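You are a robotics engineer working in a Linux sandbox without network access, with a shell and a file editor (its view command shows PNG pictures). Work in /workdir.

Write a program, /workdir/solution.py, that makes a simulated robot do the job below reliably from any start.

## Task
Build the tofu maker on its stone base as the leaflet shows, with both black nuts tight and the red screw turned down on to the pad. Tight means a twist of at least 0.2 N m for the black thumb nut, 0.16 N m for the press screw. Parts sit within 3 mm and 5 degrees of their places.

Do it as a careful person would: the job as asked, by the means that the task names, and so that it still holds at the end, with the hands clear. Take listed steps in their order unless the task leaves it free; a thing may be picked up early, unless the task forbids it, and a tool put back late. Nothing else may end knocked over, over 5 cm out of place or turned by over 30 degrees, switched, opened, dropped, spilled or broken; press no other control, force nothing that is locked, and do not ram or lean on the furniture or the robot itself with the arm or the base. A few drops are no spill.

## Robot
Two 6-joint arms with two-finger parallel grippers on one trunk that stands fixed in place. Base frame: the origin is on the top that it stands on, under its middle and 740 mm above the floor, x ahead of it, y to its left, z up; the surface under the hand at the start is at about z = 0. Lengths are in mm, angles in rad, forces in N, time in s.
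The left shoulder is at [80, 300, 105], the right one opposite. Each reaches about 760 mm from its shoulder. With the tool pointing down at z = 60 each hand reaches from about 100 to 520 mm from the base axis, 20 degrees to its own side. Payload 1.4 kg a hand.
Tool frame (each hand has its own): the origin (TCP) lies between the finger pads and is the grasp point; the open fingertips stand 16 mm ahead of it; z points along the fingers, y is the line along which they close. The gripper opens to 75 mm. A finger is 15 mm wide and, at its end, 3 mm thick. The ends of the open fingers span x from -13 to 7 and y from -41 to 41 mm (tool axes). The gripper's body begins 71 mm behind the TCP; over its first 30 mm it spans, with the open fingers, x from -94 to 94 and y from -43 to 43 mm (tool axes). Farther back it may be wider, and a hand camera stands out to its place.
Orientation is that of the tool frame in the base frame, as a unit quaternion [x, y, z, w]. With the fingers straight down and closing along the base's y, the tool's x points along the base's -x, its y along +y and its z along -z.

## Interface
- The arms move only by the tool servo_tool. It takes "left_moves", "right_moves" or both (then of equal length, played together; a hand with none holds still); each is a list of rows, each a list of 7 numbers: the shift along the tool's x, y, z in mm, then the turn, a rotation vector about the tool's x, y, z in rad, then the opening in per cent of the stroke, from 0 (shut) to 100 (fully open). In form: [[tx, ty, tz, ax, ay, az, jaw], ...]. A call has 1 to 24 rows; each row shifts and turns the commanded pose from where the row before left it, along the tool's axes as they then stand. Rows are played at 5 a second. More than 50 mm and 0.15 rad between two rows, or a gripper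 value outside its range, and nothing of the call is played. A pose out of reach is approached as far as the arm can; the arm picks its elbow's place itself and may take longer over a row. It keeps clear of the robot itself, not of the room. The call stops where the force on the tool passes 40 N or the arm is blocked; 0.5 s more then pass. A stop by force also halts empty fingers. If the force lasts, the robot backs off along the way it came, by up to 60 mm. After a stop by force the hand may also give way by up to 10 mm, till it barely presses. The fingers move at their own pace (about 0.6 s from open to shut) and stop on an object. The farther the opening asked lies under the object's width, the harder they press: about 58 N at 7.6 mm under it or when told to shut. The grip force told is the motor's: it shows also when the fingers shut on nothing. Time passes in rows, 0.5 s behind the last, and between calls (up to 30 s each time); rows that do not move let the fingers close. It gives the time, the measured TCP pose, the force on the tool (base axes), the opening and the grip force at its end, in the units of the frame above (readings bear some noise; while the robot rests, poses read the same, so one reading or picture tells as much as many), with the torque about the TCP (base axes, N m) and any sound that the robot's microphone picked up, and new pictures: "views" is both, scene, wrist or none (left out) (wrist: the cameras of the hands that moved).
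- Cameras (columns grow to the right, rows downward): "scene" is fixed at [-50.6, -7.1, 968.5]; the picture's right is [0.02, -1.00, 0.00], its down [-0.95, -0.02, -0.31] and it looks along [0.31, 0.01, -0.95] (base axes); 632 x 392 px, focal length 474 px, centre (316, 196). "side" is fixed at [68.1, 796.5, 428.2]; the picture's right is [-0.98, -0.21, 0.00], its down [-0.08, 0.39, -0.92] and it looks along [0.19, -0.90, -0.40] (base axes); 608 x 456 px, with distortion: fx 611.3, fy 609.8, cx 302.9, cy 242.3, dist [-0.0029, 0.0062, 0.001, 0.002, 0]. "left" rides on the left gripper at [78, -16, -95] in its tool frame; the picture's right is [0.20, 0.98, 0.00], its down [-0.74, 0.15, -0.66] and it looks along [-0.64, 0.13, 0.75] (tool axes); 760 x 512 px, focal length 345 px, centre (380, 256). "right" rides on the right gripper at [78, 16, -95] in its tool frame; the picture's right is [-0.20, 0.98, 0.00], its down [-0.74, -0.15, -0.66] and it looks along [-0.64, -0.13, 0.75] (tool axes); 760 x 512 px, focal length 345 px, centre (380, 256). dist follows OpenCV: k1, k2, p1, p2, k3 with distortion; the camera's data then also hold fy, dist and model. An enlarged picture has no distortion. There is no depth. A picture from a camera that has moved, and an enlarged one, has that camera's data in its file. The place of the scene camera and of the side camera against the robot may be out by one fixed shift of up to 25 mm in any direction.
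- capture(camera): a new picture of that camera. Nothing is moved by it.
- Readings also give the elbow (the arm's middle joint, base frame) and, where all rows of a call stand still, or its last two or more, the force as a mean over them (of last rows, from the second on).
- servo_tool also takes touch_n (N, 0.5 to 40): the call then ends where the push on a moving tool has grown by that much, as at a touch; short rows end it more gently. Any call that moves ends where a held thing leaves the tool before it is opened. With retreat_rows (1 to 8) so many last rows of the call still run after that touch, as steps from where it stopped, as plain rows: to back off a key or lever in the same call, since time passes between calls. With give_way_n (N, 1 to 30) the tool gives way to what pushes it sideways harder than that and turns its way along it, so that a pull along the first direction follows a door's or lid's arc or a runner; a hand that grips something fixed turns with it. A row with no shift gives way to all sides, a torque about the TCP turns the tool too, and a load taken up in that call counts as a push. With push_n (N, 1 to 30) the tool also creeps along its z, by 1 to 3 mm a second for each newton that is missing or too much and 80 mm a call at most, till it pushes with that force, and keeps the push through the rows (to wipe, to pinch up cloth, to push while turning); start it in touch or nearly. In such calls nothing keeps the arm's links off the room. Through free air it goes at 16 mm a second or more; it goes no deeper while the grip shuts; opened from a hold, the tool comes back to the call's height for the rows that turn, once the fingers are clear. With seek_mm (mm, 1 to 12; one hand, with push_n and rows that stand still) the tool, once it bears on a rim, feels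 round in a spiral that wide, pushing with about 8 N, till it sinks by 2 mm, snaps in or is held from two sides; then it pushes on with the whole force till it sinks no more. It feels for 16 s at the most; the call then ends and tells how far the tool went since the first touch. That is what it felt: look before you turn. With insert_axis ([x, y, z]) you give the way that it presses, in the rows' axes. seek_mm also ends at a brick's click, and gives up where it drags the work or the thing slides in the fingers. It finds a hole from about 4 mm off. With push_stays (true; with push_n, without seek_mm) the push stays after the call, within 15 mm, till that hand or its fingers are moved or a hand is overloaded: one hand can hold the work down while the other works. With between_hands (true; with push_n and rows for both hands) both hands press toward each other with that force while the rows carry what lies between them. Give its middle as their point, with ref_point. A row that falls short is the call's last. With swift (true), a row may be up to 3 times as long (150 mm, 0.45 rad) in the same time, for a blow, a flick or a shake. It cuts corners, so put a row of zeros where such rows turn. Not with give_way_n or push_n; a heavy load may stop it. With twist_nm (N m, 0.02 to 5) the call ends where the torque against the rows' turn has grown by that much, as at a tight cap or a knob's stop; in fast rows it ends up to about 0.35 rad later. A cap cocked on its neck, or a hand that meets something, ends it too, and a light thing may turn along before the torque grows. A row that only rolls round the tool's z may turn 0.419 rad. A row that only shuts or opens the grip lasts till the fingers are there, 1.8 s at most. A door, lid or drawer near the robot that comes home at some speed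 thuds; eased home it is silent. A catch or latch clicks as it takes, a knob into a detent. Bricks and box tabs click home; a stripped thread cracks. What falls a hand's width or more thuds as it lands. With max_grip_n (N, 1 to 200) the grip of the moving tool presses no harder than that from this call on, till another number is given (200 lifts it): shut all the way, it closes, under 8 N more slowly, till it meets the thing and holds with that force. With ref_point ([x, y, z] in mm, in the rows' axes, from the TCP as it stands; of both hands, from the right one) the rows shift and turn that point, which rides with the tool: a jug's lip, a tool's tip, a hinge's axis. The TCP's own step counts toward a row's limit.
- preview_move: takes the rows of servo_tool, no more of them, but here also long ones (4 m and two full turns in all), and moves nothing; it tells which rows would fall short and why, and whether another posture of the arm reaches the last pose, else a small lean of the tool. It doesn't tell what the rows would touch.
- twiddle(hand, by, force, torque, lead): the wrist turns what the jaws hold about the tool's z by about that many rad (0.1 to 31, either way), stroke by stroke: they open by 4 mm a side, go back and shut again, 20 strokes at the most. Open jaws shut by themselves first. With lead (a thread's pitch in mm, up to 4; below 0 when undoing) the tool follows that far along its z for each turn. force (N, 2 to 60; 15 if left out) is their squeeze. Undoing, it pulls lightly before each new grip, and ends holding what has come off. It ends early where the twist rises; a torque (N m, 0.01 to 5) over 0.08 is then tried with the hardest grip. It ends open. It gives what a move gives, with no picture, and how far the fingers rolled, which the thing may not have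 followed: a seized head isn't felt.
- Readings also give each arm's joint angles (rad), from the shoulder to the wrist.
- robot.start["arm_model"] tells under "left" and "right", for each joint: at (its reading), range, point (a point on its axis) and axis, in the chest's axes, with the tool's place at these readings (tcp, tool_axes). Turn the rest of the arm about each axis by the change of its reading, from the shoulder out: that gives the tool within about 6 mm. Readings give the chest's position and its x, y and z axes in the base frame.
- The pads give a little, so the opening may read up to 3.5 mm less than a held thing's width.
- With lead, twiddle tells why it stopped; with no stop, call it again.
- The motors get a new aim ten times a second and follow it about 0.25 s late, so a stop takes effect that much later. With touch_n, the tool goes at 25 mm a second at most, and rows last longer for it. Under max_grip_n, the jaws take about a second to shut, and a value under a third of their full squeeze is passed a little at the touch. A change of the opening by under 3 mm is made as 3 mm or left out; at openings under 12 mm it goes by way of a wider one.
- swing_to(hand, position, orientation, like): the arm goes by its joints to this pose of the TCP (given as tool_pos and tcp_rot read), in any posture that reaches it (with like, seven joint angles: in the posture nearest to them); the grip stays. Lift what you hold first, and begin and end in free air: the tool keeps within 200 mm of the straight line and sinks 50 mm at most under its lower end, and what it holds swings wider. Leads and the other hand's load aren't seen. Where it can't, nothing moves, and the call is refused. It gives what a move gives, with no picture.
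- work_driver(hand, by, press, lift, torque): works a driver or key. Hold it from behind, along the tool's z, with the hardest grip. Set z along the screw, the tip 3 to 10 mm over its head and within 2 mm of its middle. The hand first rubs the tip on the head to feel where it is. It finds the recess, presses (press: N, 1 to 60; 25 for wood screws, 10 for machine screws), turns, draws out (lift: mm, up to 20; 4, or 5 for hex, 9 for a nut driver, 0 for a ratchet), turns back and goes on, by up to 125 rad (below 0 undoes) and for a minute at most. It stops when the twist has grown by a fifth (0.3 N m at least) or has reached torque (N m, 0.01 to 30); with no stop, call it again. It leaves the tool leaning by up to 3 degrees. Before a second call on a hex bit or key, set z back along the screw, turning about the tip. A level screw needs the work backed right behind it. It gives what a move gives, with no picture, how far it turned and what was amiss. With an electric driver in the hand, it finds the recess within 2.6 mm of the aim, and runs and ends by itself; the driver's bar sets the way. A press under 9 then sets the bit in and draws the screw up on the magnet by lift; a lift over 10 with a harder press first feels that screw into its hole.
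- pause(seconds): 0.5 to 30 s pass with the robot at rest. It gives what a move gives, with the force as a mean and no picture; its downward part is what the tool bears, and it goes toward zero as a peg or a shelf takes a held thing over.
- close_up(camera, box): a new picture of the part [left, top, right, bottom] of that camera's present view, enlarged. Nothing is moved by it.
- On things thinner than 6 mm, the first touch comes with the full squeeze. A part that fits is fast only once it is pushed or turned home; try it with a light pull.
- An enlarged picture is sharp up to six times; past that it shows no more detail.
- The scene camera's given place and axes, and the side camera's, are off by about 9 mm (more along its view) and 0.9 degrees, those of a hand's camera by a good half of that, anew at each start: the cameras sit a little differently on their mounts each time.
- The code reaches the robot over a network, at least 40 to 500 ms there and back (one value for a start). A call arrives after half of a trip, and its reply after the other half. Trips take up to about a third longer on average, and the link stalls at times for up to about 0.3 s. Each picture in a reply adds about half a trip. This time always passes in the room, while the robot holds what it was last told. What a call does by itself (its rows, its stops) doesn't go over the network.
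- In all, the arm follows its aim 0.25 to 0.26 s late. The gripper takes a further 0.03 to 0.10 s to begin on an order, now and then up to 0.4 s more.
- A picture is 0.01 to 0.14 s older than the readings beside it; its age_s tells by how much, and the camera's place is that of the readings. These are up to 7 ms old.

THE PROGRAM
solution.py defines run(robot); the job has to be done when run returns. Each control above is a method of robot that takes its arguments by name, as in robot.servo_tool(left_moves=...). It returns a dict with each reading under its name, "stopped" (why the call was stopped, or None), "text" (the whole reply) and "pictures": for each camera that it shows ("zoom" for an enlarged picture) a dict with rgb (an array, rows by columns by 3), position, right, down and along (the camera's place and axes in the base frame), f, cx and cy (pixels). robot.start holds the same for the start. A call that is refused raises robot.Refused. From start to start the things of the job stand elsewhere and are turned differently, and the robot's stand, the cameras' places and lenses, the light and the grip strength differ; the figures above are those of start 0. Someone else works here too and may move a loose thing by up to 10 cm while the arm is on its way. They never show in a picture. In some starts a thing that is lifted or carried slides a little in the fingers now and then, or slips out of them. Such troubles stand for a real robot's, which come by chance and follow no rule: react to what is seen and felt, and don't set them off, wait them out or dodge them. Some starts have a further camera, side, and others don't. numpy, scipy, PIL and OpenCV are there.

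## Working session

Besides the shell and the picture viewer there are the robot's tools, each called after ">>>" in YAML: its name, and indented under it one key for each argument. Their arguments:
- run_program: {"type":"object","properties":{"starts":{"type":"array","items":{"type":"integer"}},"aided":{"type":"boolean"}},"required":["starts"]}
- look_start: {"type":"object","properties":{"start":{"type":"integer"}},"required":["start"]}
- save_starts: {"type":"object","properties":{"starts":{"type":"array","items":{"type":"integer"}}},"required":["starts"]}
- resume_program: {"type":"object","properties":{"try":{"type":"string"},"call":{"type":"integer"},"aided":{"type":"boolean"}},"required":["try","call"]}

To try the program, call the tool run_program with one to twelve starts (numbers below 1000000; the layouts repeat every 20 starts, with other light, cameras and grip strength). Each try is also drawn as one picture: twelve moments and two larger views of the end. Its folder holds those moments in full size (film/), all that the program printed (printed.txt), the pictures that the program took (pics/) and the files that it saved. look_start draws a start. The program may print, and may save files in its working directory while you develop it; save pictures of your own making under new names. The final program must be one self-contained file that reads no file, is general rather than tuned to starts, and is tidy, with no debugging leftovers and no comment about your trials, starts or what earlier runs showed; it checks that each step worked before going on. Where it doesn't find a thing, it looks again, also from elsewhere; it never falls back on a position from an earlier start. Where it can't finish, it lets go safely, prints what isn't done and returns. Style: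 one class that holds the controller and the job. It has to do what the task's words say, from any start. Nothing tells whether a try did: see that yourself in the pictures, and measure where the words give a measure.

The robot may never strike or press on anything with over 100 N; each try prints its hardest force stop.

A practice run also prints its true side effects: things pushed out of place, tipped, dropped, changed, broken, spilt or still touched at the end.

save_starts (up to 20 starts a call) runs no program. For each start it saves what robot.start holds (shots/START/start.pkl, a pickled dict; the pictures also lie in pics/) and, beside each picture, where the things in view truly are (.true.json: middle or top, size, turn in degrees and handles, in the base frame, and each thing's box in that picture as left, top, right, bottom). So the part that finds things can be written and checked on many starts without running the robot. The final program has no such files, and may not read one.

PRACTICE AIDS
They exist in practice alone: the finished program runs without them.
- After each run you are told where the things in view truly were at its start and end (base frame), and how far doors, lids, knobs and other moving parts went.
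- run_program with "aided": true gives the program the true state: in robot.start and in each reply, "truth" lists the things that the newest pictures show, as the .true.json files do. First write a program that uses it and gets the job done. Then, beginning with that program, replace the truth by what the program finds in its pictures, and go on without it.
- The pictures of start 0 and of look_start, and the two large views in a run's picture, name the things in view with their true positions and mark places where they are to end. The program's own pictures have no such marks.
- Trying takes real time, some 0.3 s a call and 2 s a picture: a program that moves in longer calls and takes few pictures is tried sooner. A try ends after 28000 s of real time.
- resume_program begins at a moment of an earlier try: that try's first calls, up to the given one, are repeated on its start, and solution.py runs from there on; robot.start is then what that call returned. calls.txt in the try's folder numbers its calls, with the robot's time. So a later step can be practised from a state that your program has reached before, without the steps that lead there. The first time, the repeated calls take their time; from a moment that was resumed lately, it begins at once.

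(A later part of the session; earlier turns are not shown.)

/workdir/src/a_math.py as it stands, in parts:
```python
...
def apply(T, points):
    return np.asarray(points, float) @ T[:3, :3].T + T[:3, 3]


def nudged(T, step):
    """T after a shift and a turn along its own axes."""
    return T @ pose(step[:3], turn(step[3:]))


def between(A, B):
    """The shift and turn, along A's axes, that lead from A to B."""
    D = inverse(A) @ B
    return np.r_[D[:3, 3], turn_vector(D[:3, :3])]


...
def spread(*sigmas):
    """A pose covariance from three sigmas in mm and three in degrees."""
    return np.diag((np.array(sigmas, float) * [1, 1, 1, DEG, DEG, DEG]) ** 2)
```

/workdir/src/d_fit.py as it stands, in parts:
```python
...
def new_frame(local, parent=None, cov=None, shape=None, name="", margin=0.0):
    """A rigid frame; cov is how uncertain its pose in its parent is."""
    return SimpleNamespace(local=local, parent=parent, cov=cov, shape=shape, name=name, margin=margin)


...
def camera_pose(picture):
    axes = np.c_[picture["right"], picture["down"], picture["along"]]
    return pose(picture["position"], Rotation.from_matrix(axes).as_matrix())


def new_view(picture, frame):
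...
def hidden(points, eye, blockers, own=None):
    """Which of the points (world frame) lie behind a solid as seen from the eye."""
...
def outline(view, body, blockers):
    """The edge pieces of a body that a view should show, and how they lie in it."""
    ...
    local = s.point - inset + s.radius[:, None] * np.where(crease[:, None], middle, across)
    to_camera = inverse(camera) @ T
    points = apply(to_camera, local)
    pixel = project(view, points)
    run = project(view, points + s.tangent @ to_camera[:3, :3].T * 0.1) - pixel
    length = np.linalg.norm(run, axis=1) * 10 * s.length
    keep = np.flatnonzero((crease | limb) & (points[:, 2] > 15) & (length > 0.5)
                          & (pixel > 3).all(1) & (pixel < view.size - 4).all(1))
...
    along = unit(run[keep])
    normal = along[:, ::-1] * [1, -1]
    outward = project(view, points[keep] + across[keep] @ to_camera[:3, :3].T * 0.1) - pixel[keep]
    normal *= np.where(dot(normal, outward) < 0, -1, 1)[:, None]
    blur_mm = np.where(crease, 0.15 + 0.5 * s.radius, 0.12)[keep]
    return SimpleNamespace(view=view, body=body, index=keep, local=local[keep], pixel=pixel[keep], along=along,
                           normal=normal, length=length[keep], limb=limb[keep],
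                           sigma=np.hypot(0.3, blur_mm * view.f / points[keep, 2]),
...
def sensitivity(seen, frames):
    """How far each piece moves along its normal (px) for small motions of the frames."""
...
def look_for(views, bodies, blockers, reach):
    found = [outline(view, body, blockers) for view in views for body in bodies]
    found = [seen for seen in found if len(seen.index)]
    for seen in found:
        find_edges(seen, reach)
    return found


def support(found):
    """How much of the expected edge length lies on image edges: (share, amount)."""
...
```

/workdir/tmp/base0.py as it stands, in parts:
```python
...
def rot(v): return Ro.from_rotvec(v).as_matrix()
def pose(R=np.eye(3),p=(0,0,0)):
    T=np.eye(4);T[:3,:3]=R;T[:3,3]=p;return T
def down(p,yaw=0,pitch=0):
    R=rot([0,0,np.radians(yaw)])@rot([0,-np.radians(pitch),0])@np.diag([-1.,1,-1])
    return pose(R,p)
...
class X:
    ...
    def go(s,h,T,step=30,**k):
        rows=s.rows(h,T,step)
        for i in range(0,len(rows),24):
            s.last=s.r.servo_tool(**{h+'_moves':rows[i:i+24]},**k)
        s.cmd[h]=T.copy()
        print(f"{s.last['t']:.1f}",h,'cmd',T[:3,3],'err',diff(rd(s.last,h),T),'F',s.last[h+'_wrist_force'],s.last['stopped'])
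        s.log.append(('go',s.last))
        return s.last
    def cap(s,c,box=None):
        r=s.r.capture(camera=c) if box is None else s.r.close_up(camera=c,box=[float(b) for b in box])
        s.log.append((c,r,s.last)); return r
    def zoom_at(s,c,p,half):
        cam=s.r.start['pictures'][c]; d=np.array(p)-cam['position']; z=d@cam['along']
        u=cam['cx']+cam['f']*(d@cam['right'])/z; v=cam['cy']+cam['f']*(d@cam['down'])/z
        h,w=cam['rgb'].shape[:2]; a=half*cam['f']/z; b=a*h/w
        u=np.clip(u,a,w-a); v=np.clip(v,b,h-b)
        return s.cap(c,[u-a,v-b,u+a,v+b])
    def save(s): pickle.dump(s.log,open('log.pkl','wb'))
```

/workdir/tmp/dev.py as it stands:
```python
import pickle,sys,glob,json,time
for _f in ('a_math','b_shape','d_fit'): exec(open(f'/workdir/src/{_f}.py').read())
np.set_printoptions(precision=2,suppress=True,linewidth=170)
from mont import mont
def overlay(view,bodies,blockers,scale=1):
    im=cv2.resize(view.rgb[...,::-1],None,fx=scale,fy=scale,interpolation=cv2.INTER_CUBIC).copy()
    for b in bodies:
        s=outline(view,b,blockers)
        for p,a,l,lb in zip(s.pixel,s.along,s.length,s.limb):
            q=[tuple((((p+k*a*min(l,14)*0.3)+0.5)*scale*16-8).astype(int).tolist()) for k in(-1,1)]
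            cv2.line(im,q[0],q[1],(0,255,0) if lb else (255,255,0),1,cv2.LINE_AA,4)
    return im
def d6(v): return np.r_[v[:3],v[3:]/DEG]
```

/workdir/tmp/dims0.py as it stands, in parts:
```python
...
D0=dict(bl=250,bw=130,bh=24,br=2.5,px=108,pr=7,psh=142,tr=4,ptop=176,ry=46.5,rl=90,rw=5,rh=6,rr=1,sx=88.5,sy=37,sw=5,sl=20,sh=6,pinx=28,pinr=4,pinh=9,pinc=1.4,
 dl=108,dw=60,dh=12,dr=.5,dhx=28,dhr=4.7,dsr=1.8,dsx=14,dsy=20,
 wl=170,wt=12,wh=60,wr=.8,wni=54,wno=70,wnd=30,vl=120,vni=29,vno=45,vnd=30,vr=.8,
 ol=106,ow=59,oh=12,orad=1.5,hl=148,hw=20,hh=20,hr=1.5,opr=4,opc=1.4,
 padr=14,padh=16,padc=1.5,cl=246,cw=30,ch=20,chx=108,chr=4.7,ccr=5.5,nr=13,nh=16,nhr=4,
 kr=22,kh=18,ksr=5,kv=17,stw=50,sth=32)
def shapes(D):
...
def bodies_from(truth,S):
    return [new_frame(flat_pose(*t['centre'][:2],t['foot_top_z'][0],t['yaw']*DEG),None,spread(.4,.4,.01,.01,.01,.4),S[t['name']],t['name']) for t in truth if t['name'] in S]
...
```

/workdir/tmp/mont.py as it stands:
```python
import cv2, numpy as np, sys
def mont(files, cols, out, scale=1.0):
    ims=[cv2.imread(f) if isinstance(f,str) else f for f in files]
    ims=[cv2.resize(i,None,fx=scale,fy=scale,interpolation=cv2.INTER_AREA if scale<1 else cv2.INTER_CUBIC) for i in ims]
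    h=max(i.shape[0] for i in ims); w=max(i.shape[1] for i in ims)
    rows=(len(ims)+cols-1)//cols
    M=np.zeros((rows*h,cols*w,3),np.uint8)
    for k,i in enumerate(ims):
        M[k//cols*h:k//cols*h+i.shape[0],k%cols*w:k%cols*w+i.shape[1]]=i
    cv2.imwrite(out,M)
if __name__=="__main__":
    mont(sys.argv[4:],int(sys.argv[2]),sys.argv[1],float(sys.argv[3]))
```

View /workdir/tmp/a.png

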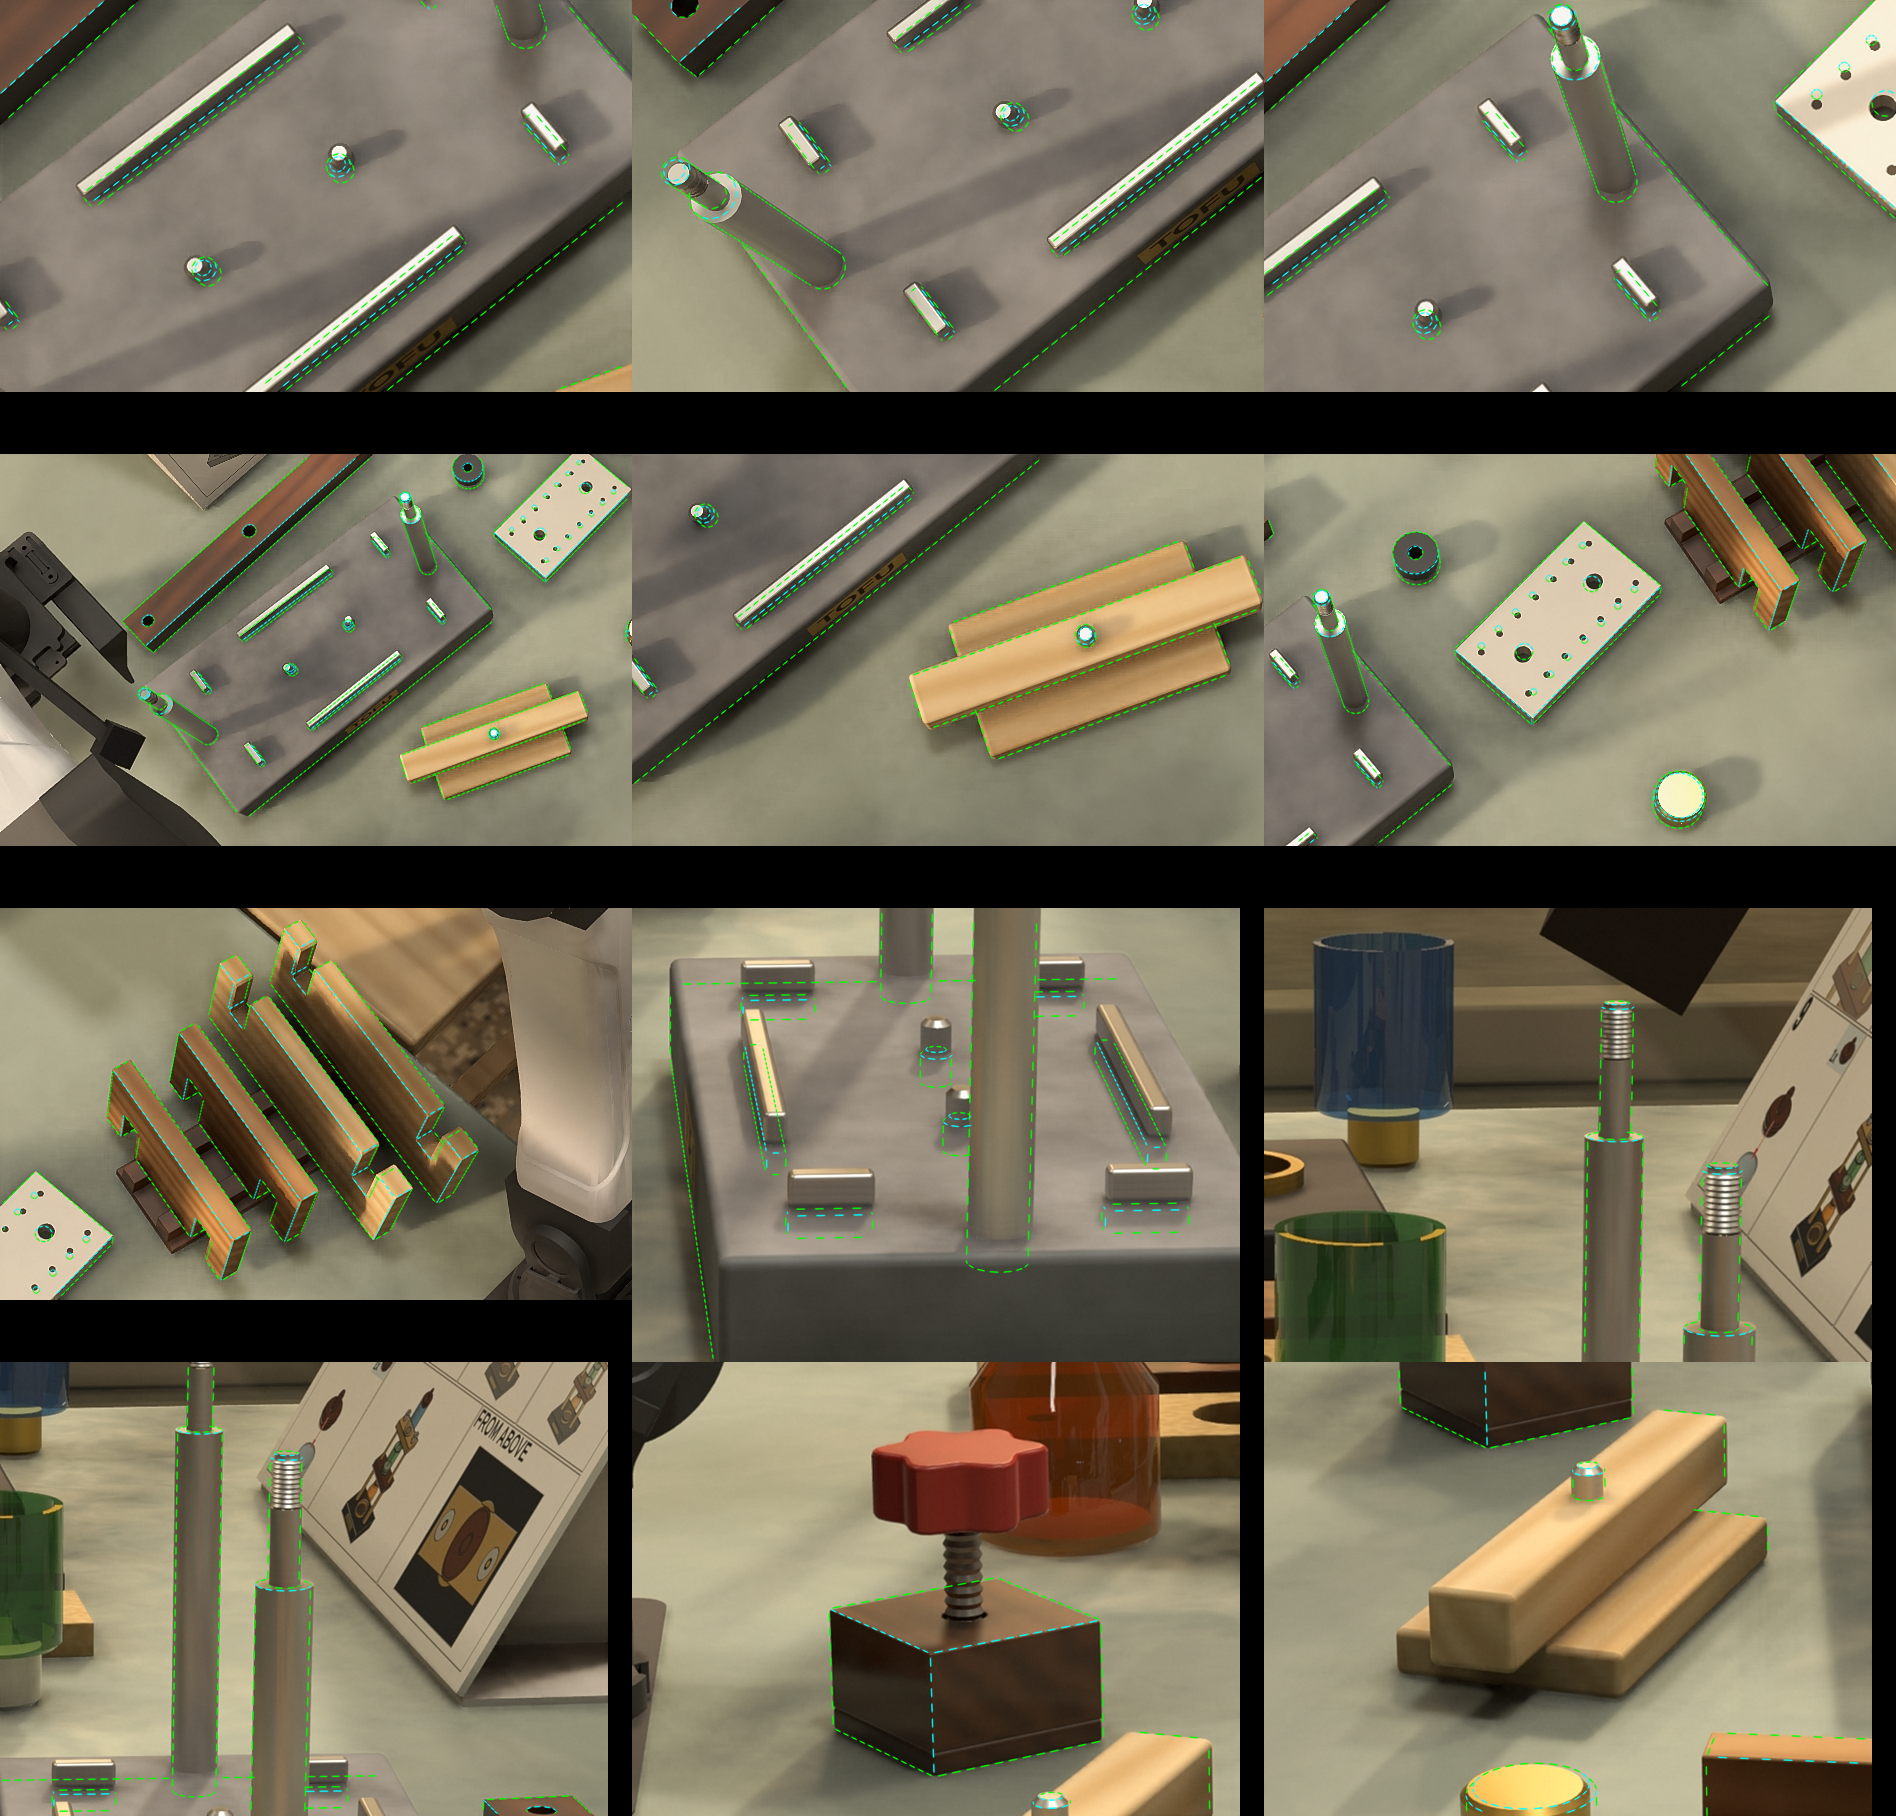

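```bash
cd /workdir; python3 - <<'E'
s=open('src/d_fit.py').read()
s=s.replace("""    keep = keep[~hidden(apply(T, local[keep]), camera[:3, 3], blockers, body)]""","""    surface = np.where(tube[:, None], local, s.point)
    keep = keep[~hidden(apply(T, surface[keep]), camera[:3, 3], blockers, body)]""")
open('src/d_fit.py','w').write(s)
E
cat tmp/base0.py > solution.py; cat >> solution.py <<'E'
def run(robot):
    x=X(robot)
    tr={}
    for t in robot.start['truth']: tr.setdefault(t['name'],[]).append(t)
    def hz(h,p,half):
        r=x.cap(h); cam=r['pictures'][h]; d=np.array(p)-cam['position']; z=d@cam['along']
        u=cam['cx']+cam['f']*(d@cam['right'])/z; v=cam['cy']+cam['f']*(d@cam['down'])/z
        a=min(379,half*cam['f']/z); b=a*512/760
        u=np.clip(u,a,760-a); v=np.clip(v,b,512-b)
        x.cap(h,[u-a,v-b,u+a,v+b])
    x.go('left',down((400,310,160),0,5))
    x.go('left',down((390,310,230),0,25))
    x.go('right',down((380,-300,200),0,20))
    x.go('left',down((250,450,230),40,25))
    x.go('right',down((250,-450,200),-40,20))
    for n in tr:
        if 'glass' in n or 'flask' in n or 'leaflet' in n or 'stand' in n or 'rack' in n: continue
        for t in tr[n]:
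            half=max(75,t['size'][0]*0.55)
            x.zoom_at('scene',t['centre'],half); x.zoom_at('side',t['centre'],half*0.9)
    x.go('right',down((280,-120,160),60,20))
    c=tr['drain plate'][0]['centre']
    x.go('right',down((c[0],c[1]-10,80),80,0)); x.cap('right')
    x.go('right',down((c[0]-20,c[1],80),0,0)); x.cap('right')
    for t in tr['black thumb nut']+tr['pressure pad']:
        c=t['centre']; x.go('right',down((c[0]-10,c[1],80),20,0)); hz('right',c,50)
    x.go('right',down((200,-100,150),0,0))
    c=tr['drying rack'][0]['centre']
    x.go('right',down((c[0]-30,c[1]+80,130),-60,10)); x.cap('right')
    x.go('right',down((c[0]-30,c[1],130),0,0)); x.cap('right')
    x.go('right',down((c[0]-30,c[1]-80,130),70,10)); x.cap('right')
    # look at the left gripper
    x.go('left',down((250,300,240),-20,30))
    x.go('left',down((180,100,200),-30,15))
    x.go('left',down((200,40,120),0,0))
    x.go('right',down((200,-200,150),60,10))
    for jaw in (100,40,0):
        x.jaw['left']=jaw; x.go('left',x.cmd['left']); x.go('left',x.cmd['left']); x.cap('left')
        x.go('right',down((200,-150,120),90,10)); x.cap('right')
        x.zoom_at('side',(200,40,190),170)
        x.zoom_at('side',(200,40,150),80)
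    x.jaw['left']=100
    x.go('left',down((220,40,120),-90,0)); x.cap('right'); x.zoom_at('side',(220,40,190),170); x.zoom_at('side',(220,40,150),80)
    x.zoom_at('scene',(220,40,190),170)
    x.go('right',down((200,-170,150),90,35)); x.cap('right')
    x.go('left',down((200,40,120),0,0)); x.cap('right')
    x.save()
E
```

```text
(no output)
```

>>> run_program:
  starts: [0,4]
  aided: true

```text
start 0: the program ran to its end; ended at 63 s after 84 calls; force stops 0; side effects: none; picture: runs/006_start0/film.png
truly, at the start (base frame, mm): tofu maker base middle [345.0, 143.0, 88.0], turned -88.0 degrees; drain plate middle [265.0, -114.0, 6.0], turned -78.0 degrees; long mould wall middle [397.0, -263.0, 40.0], turned -8.0 degrees; short mould wall middle [409.0, -176.0, 40.0], turned -8.0 degrees; long mould wall middle [391.0, -306.0, 40.0], turned -8.0 degrees; short mould wall middle [403.0, -219.0, 40.0], turned -8.0 degrees; pressing board middle [181.0, 194.0, 20.0], turned -127.0 degrees; pressure pad middle [187.0, -120.0, 8.0], turned -113.0 degrees; cross beam middle [461.0, 176.0, 10.0], turned -91.0 degrees; black thumb nut middle [340.0, -32.0, 8.0], turned -119.0 degrees; black thumb nut middle [424.0, -75.0, 8.0], turned -83.0 degrees; press screw middle [293.0, 334.0, 41.0], turned -129.0 degrees; drying rack middle [400.0, -241.0, 10.0], turned -8.0 degrees; screw stand middle [293.0, 334.0, 16.0], turned -129.0 degrees; green leaf glass middle [305.0, 460.0, 38.0], turned -90.0 degrees; amber tea flask middle [210.0, 460.0, 33.0], turned -90.0 degrees
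truly, at the end (base frame, mm): tofu maker base middle [345.0, 143.0, 88.0], turned -88.0 degrees; drain plate middle [265.0, -114.0, 6.0], turned -78.0 degrees; long mould wall middle [397.0, -263.0, 40.0], turned -8.0 degrees; short mould wall middle [409.0, -176.0, 40.0], turned -8.0 degrees; long mould wall middle [391.0, -306.0, 40.0], turned -8.0 degrees; short mould wall middle [403.0, -219.0, 40.0], turned -8.0 degrees; pressing board middle [181.0, 194.0, 20.0], turned -127.0 degrees; pressure pad middle [187.0, -120.0, 8.0], turned -113.0 degrees; cross beam middle [461.0, 176.0, 10.0], turned -91.0 degrees; black thumb nut middle [340.0, -32.0, 8.0], turned -119.0 degrees; black thumb nut middle [424.0, -75.0, 8.0], turned -83.0 degrees; press screw middle [293.0, 334.0, 41.0], turned -129.0 degrees; drying rack middle [400.0, -241.0, 10.0], turned -8.0 degrees; screw stand middle [293.0, 334.0, 16.0], turned -129.0 degrees; tofu maker leaflet middle [608.0, -24.0, 133.0], turned -86.0 degrees; amber tea flask middle [210.0, 460.0, 33.0], turned -90.0 degrees
right cmd [ 265. -124.   80.] err [-0.1   3.    5.3   0.94 -0.41 -0.71] F [1.1, -0.4, 1.0] None
20.3 right cmd [ 245. -114.   80.] err [ 0.    1.3  -1.6  -0.23  0.57  0.46] F [1.2, 1.6, 1.0] None
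21.9 right cmd [330. -32.  80.] err [-10.1  -21.4    9.2   -3.65   1.57  -0.64] F [-6.0, -10.4, 0.2] None
23.6 right cmd [414. -75.  80.] err [-1.1   0.1   3.2  -0.52 -1.02 -0.42] F [-6.9, -5.3, -2.6] None
26.4 right cmd [ 177. -120.   80.] err [ 4.3  -0.3   1.1  -0.43 -0.19  0.15] F [0.4, 0.3, 0.8] None
28.0 right cmd [ 200. -100.  150.] err [-0.4  -1.1  -3.3   0.   -0.34  0.57] F [-2.2, -1.9, -2.2] None
30.5 right cmd [ 370. -161.  130.] err [-3.9   0.4   0.9   0.58  0.02  0.46] F [-6.3, -2.0, -3.5] None
33.1 right cmd [ 370. -241.  130.] err [-0.9   0.    2.5  -0.34 -0.46 -0.34] F [-0.1, 0.1, -0.3] None
36.1 right cmd [ 370. -321.  130.] err [ 3.1  -0.1  -1.5  -0.43  0.04 -0.2 ] F [3.0, 0.4, 2.2] None
38.7 left cmd [250. 300. 240.] err [ 3.7   2.7   2.    0.1  -0.34  0.74] F [1.2, 0.8, 0.7] None
40.9 left cmd [180. 100. 200.] err [-2.8   2.1  -1.1  -0.43  0.11 -0.34] F [0.3, 3.1, -3.7] None
42.5 left cmd [200.  40. 120.] err [-2.4   5.2  -0.2   0.57  0.11 -0.8 ] F [-2.7, 2.1, -1.7] None
44.5 right cmd [ 200. -200.  150.] err [ 3.9   2.8  -3.5   0.6  -0.27  0.2 ] F [2.7, -0.2, 0.5] None
45.3 left cmd [200.  40. 120.] err [-1.6   5.    0.2   0.46  0.   -0.8 ] F [-2.0, 1.9, -0.2] None
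46.1 left cmd [200.  40. 120.] err [-1.5   5.    0.2   0.46  0.   -0.8 ] F [-1.2, 1.7, -0.5] None
47.9 right cmd [ 200. -150.  120.] err [-0.5  -1.2   2.7  -0.18 -0.35 -0.6 ] F [-0.2, -1.6, 0.3] None
49.6 left cmd [200.  40. 120.] err [-1.4   4.8   0.4   0.46 -0.11 -0.8 ] F [-1.3, 1.6, -1.1] None
50.5 left cmd [200.  40. 120.] err [-1.3   4.8   0.4   0.46 -0.11 -0.8 ] F [-0.6, 1.3, -0.5] None
51.5 right cmd [ 200. -150.  120.] err [-0.4  -1.4   2.5  -0.26 -0.27 -0.59] F [0.6, -0.2, 0.0] None
53.0 left cmd [200.  40. 120.] err [-0.7   4.    0.4   0.34 -0.23 -0.69] F [-1.4, 0.2, -0.1] None
53.8 left cmd [200.  40. 120.] err [-0.7   4.    0.4   0.34 -0.23 -0.69] F [-1.6, 0.1, 0.3] None
54.8 right cmd [ 200. -150.  120.] err [-0.5  -1.4   2.4  -0.26 -0.27 -0.59] F [-0.4, 0.0, 1.0] None
56.9 left cmd [220.  40. 120.] err [-13.5    3.5    0.5   -0.17  -0.17  66.35] F [-3.0, 3.4, -2.8] None
59.1 right cmd [ 200. -170.  150.] err [ 3.2   1.2   2.6  -0.1  -0.55 -0.43] F [1.3, 1.3, 1.8] None
62.7 left cmd [200.  40. 120.] err [ -0.7  -16.4   -0.8    0.48   0.12  61.18] F [1.3, -0.9, 1.3] None

start 4: the program ran to its end; ended at 82 s after 84 calls; force stops 0; side effects: none; picture: runs/006_start4/film.png
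truly, at the start (base frame, mm): tofu maker base middle [341.0, 132.0, 88.0], turned -89.0 degrees; drain plate middle [271.0, -80.0, 6.0], turned -90.0 degrees; long mould wall middle [234.0, -258.0, 40.0], turned 0.0 degrees; short mould wall middle [234.0, -170.0, 40.0], turned 0.0 degrees; long mould wall middle [234.0, -302.0, 40.0], turned 0.0 degrees; short mould wall middle [234.0, -214.0, 40.0], turned 0.0 degrees; pressing board middle [169.0, 125.0, 20.0], turned -80.0 degrees; pressure pad middle [180.0, -81.0, 8.0], turned -117.0 degrees; cross beam middle [447.0, 130.0, 10.0], turned -90.0 degrees; black thumb nut middle [427.0, -30.0, 8.0], turned -98.0 degrees; black thumb nut middle [422.0, -100.0, 8.0], turned -70.0 degrees; press screw middle [176.0, 264.0, 41.0], turned -110.0 degrees; green leaf glass middle [305.0, 460.0, 38.0], turned -90.0 degrees; drying rack middle [234.0, -236.0, 10.0], turned 0.0 degrees; screw stand middle [176.0, 264.0, 16.0], turned -110.0 degrees; amber tea flask middle [210.0, 460.0, 33.0], turned -90.0 degrees
truly, at the end (base frame, mm): tofu maker base middle [341.0, 132.0, 88.0], turned -89.0 degrees; drain plate middle [271.0, -80.0, 6.0], turned -90.0 degrees; long mould wall middle [234.0, -258.0, 40.0], turned 0.0 degrees; short mould wall middle [234.0, -170.0, 40.0], turned 0.0 degrees; long mould wall middle [234.0, -302.0, 40.0], turned 0.0 degrees; short mould wall middle [234.0, -214.0, 40.0], turned 0.0 degrees; pressing board middle [169.0, 125.0, 20.0], turned -80.0 degrees; pressure pad middle [180.0, -81.0, 8.0], turned -117.0 degrees; cross beam middle [447.0, 130.0, 10.0], turned -90.0 degrees; black thumb nut middle [427.0, -30.0, 8.0], turned -98.0 degrees; black thumb nut middle [422.0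, -100.0, 8.0], turned -70.0 degrees; press screw middle [176.0, 264.0, 41.0], turned -110.0 degrees; drying rack middle [234.0, -236.0, 10.0], turned 0.0 degrees; screw stand middle [176.0, 264.0, 16.0], turned -110.0 degrees; tofu maker leaflet middle [591.0, -57.0, 133.0], turned -91.0 degrees; amber tea flask middle [210.0, 460.0, 33.0], turned -90.0 degrees
 0.66  0.1  -0.71] F [-1.9, -1.7, -0.4] None
27.8 right cmd [251. -80.  80.] err [-1.1   1.7  -1.1   0.11  0.69  0.8 ] F [1.6, 1.5, 0.8] None
30.2 right cmd [417. -30.  80.] err [-15.2   -2.7    3.7    0.7   -0.69  -2.05] F [-6.4, -4.3, -2.2] None
32.5 right cmd [ 412. -100.   80.] err [-17.2   -3.1   -4.    -0.31   0.41  -2.17] F [5.7, 3.4, 2.2] None
35.9 right cmd [170. -81.  80.] err [-15.5    2.5   -1.9   -0.19   0.43  -1.7 ] F [1.6, 2.4, 1.2] None
38.4 right cmd [ 200. -100.  150.] err [-19.1    1.5   -6.6   -0.46   0.23  -0.92] F [0.9, 1.7, -0.3] None
41.0 right cmd [ 204. -156.  130.] err [-18.2    4.9   -1.1    0.65  -0.1   -1.12] F [1.3, 3.4, 0.6] None
44.0 right cmd [ 204. -236.  130.] err [-19.1    1.7   -0.2    0.23  -1.03  -1.83] F [-0.9, 0.8, 0.9] None
47.5 right cmd [ 204. -316.  130.] err [-19.9    1.3    0.4   -0.48  -0.87  -1.94] F [0.1, 1.0, 0.5] None
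50.5 left cmd [250. 300. 240.] err [ 2.5   1.8   2.    0.25 -0.74  0.8 ] F [0.5, 1.9, 2.6] None
52.9 left cmd [180. 100. 200.] err [-0.7   3.9  -1.4  -0.14  0.27 -0.43] F [0.3, 1.8, -0.5] None
54.8 left cmd [200.  40. 120.] err [-3.2   4.6  -0.5   0.8   0.11 -0.92] F [-2.7, 1.7, -1.5] None
56.4 right cmd [ 200. -200.  150.] err [-23.9    0.3   -3.1    0.26   0.55  -1.41] F [-0.6, -1.4, -1.4] None
57.4 left cmd [200.  40. 120.] err [-2.8   4.4  -0.4   0.8   0.11 -0.92] F [-1.4, 1.6, -0.7] None
58.4 left cmd [200.  40. 120.] err [-2.7   4.3  -0.4   0.8   0.11 -0.8 ] F [-2.0, 2.1, -1.6] None
60.6 right cmd [ 200. -150.  120.] err [-16.5    0.3    2.     0.07  -0.43  -2.48] F [0.4, -2.1, 1.0] None
63.3 left cmd [200.  40. 120.] err [-2.6   3.8   0.1   0.69  0.   -0.46] F [-2.0, 2.2, -1.2] None
64.2 left cmd [200.  40. 120.] err [-2.6   3.8   0.1   0.69  0.   -0.46] F [-2.3, 2.4, -1.6] None
65.6 right cmd [ 200. -150.  120.] err [-16.6    0.4    1.7    0.07  -0.43  -2.48] F [0.0, -0.4, 0.8] None
68.1 left cmd [200.  40. 120.] err [-1.9   3.9   0.2   0.69  0.   -0.46] F [-1.3, 2.6, -1.2] None
69.1 left cmd [200.  40. 120.] err [-1.8   3.9   0.3   0.69  0.   -0.46] F [-1.6, 1.6, -0.9] None
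70.5 right cmd [ 200. -150.  120.] err [-16.7    0.3    1.5    0.14  -0.36  -2.39] F [-0.4, -0.8, 1.1] None
74.0 left cmd [220.  40. 120.] err [-9.6   5.6   0.7   0.17 -0.33 49.76] F [-1.0, 4.2, -1.4] None
77.2 right cmd [ 200. -170.  150.] err [-16.2    2.8    0.3   -0.    -0.57  -2.22] F [0.3, 2.0, 0.8] None
81.2 left cmd [200.  40. 120.] err [ -2.4  -14.2   -0.8    0.71   0.    48.16] F [2.3, -2.1, 1.0] None
```

```bash
cd /workdir; python3 - <<'E'
import pickle
for s in (0,4):
    L=pickle.load(open(f'runs/006_start{s}/log.pkl','rb'))
    for i,e in enumerate(L):
        if e[0]=='go':
            ex=[l for l in e[1]['text'].split('\n') if not l.startswith(('left_','right_','t:','chest','left joints','right joints'))]
            if ex: print(s,i,e[1]['t'],e[1]['stopped'],ex)
E
P=runs/006_start4/pics; ls $P | grep png | tail -22 | tr '\n' ' '; python3 tmp/mont.py tmp/a.png 3 0.85 $(ls $P/*.png | tail -12)
```

```text
0 76 56.9 None ['left hand out of reach, approached as far as the arm can: row 5 (row 5: the arm would meet the other arm; short by 2.0 mm and 0.105 rad)']
0 83 62.7 None ['left hand out of reach, approached as far as the arm can: row 14 (row 14: joint 6 at its end (1 is at the shoulder); short by 2.0 mm and 0.07 rad)']
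4 35 30.2 None ['right hand out of reach, approached as far as the arm can: row 6 (row 6: joint 4 at its end (1 is at the shoulder); short by 16.0 mm and 0.035 rad)']
4 76 74.0 None ['left hand out of reach, approached as far as the arm can: row 7 (row 7: the arm would meet the other arm; short by 1.0 mm and 0.07 rad)', 'the left forearm leant on something, up to 5 N']
049_zoom.png 053_right.png 056_right.png 058_right.png 067_left.png 069_right.png 070_zoom.png 071_zoom.png 075_left.png 077_right.png 078_zoom.png 079_zoom.png 083_left.png 085_right.png 086_zoom.png 087_zoom.png 090_right.png 091_zoom.png 092_zoom.png 093_zoom.png 095_right.png 098_right.png 
```

View /workdir/tmp/a.png

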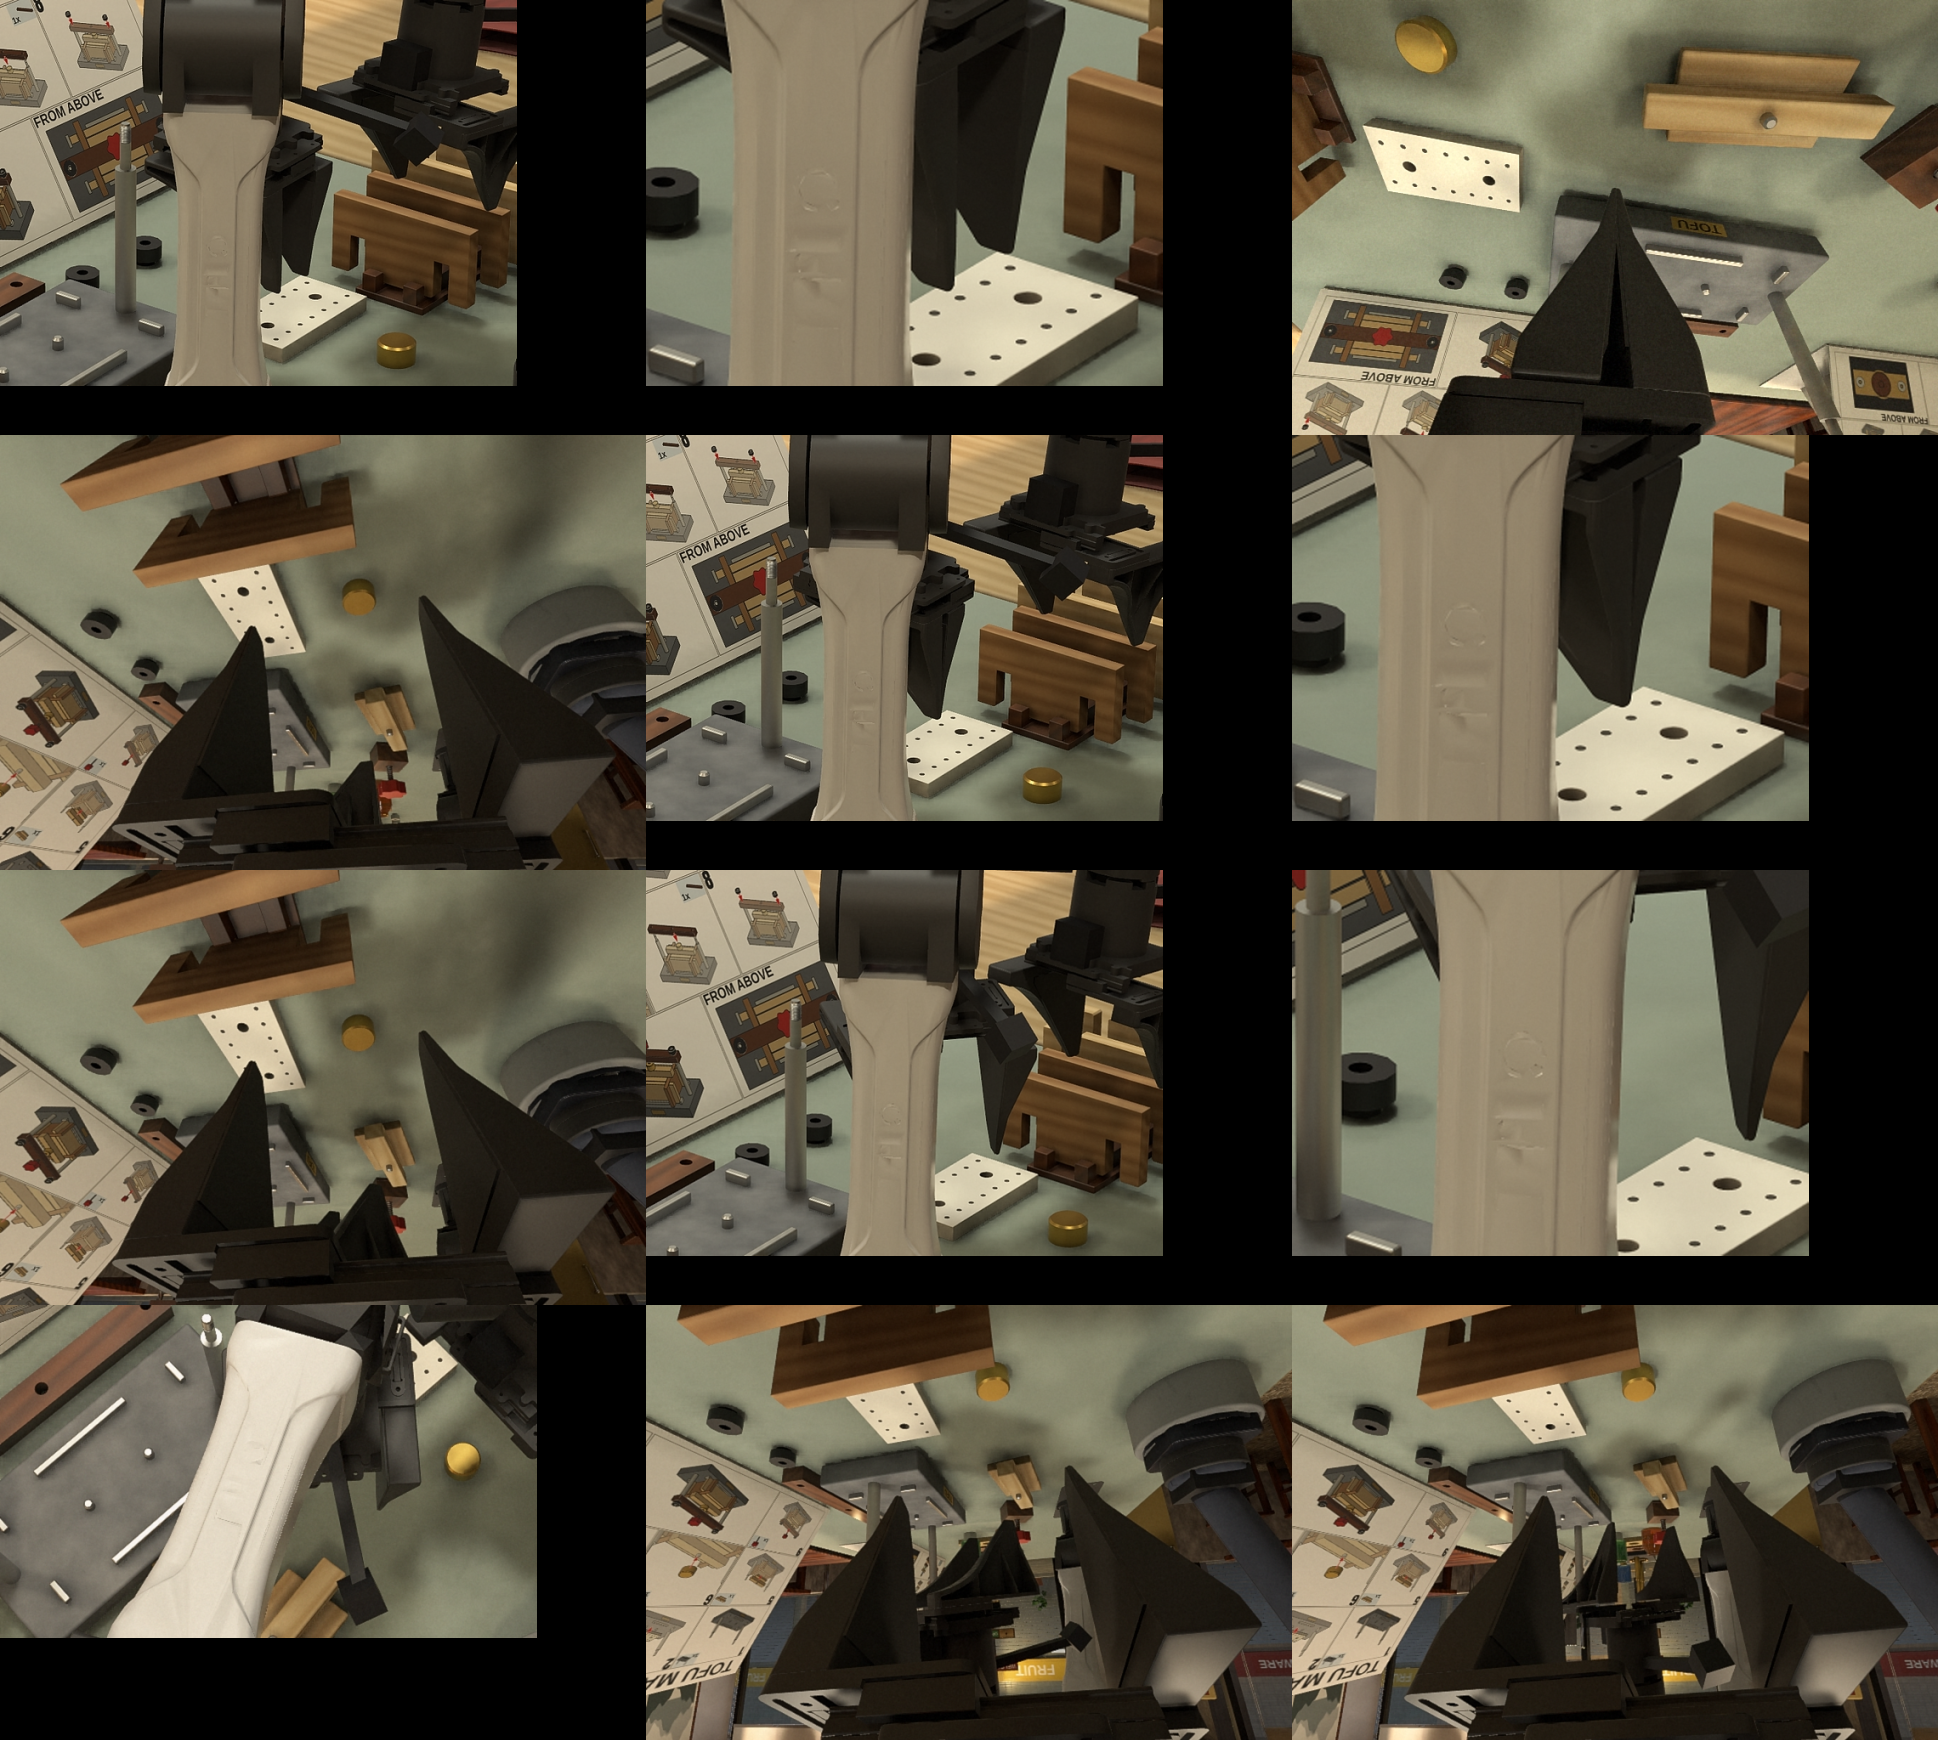

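```bash
cd /workdir; cat tmp/base0.py > solution.py; cat >> solution.py <<'E'
def run(robot):
    x=X(robot)
    x.go('left',down((400,310,160),0,5))
    x.go('left',down((390,310,230),0,25))
    x.go('left',down((400,300,300),0,60))
    x.go('right',down((380,-300,200),0,20))
    x.go('right',down((250,-450,200),-40,20))
    cam=robot.start['pictures']['scene']['position']
    p=np.array((330,0,380.))
    for roll in (0,np.pi/2,-np.pi/2):
        T=down(p,-45,110)@pose(rot([0,0,roll]))
        x.go('left',T)
        for jaw in (100,16):
            x.jaw['left']=jaw; x.go('left',T); x.go('left',T)
            c=(T@np.array([-10,0,-90,1]))[:3]
            x.zoom_at('scene',c,210); x.zoom_at('side',c,190)
            c=(T@np.array([0,0,-30,1]))[:3]
            x.zoom_at('scene',c,100); x.zoom_at('side',c,90)
        x.go('left',down(p,-45,110))
    x.go('left',down((400,300,300),0,60))
    x.go('left',down((230,400,200),0,15))
    for jaw in (100,75,50,25,16,0):
        x.jaw['left']=x.jaw['right']=jaw
        for h in ('left','right'): x.go(h,x.cmd[h]); x.go(h,x.cmd[h]); x.cap(h)
    x.save()
E
cat > tmp/dims1.py <<'E'
from dims0 import *
import dims0
D=dict(D0); D.update(bh=32,px=107.5,pinx=27,pinr=3.7,pinh=8.5,dsx=15,dsy=22,dhx=27,ry=47,sx=88.5,sy=37.5,ol=106)
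groups=[]
for run in ('005_start6','006_start0','006_start4'):
    st=pickle.load(open(f'/workdir/runs/{run}/log.pkl','rb'))
    B=bodies_from(st[0][1]['truth'],shapes(D)); P={id(b):b.local for b in B}
    cams={c:new_frame(camera_pose(st[0][1]['pictures'][c]),None,spread(15,15,20,1,1,1)) for c in('scene','side')}
    V=[]
    for c in cams:
        P[id(cams[c])]=cams[c].local
        fit([new_view(st[0][1]['pictures'][c],cams[c])],B,B,[cams[c]],(8,6,4,3,2,1))
        vs=[new_view(e[1]['pictures']['zoom'],cams[c]) for e in st if e[0]==c and e[1]['t']<(13 if run[2]=='5' else 17)]
        fit(vs,B,B,[cams[c]],(8,6,4,3,2,1),[P[id(cams[c])]]); V+=vs
        print(run,c,len(vs),d6(between(P[id(cams[c])],cams[c].local)),support(look_for(vs,B,B,3)))
    groups.append((B,list(cams.values()),V,P))
fixed=set('bl bw ptop dl dw dh wl wt wh vl ow hl padr padh cl cw ch nr nh stw sth kr kh ksr kv'.split())
keys=[k for k in D if k not in fixed]; Dp=dict(D)
for play in (5,4,3,3,2,2,1,1,.5,.5,.3):
    S=shapes(D); Sd=[shapes({**D,k:D[k]+1e-3}) for k in keys]
    nf=sum(len(g[0])+2 for g in groups); n=len(keys)+6*nf
    rowsA=[];F=[];o=len(keys);W=np.zeros((n,n));home=np.zeros(n);W[:o,:o]=np.eye(o)/2**2;home[:o]=[Dp[k]-D[k] for k in keys];allf=[]
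    for B,C,V,P in groups:
        for b in B:b.shape=S[b.name]
        fr=B+C; found=look_for(V,B,B,int(2.5*play)+3)
        for s in found:
            R=np.zeros((len(s.index),n)); R[:,o:o+6*len(fr)]=sensitivity(s,fr)
            for j,k in enumerate(keys):
                a,b2=S[s.body.name],Sd[j][s.body.name]
                if len(a.point)!=len(b2.point) or (np.array_equal(a.point,b2.point) and np.array_equal(a.radius,b2.radius)):continue
                s2=outline(s.view,new_frame(s.body.local,shape=b2),[]); m=np.searchsorted(s2.index,s.index).clip(0,len(s2.index)-1)
                R[:,j]=dot(s2.pixel[m]-s.pixel,s.normal)*1e3*(s2.index[m]==s.index)
            rowsA.append(R);F.append(s)
        for f in fr: W[o:o+6,o:o+6]=np.linalg.inv(f.cov);home[o:o+6]=between(f.local,P[id(f)]);allf.append((f,o));o+=6
    rows=np.vstack(rowsA); offset,strength,sigma,weight=(np.concatenate([getattr(s,k) for s in F]) for k in("offset","strength","sigma","weight"))
    step=np.zeros(n)
    for sh in(1,1,.8,.7):
        width=np.hypot(sigma+.2,play*sh)[:,None]; odds=strength*np.exp(-.5*((offset-(rows@step)[:,None])/width)**2);tot=odds.sum(1)+1e-9
        tr=.15*weight*tot/(tot+.1)/(sigma**2+(.25*play)**2);H=rows.T@(rows*tr[:,None])+W
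        step=np.linalg.solve(H,rows.T@(tr*dot(odds,offset)/tot)+W@home)
    for j,k in enumerate(keys):D[k]=max(D[k]+step[j],0.01)
    for f,o in allf:f.local=nudged(f.local,step[o:o+6])
sd=np.sqrt(np.diag(np.linalg.inv(H)))
print(' '.join(f'{k}={D[k]:.2f}({sd[j]:.2f})' for j,k in enumerate(keys)))
pickle.dump(D,open('D.pkl','wb'))
ims=[overlay(v,g[0],g[0]) for g in groups[1:] for v in g[2]]
pickle.dump(ims,open('ims.pkl','wb')); print(len(ims))
E
cd tmp; time python3 dims1.py
```

```text
Traceback (most recent call last):
  File "/workdir/tmp/dims1.py", line 13, in <module>
    vs=[new_view(e[1]['pictures']['zoom'],cams[c]) for e in st if e[0]==c and e[1]['t']<(13 if run[2]=='5' else 17)]
                                                                              ~~~~^^^^^
KeyError: 't'

real	0m0.906s
user	0m0.848s
sys	0m0.092s
```

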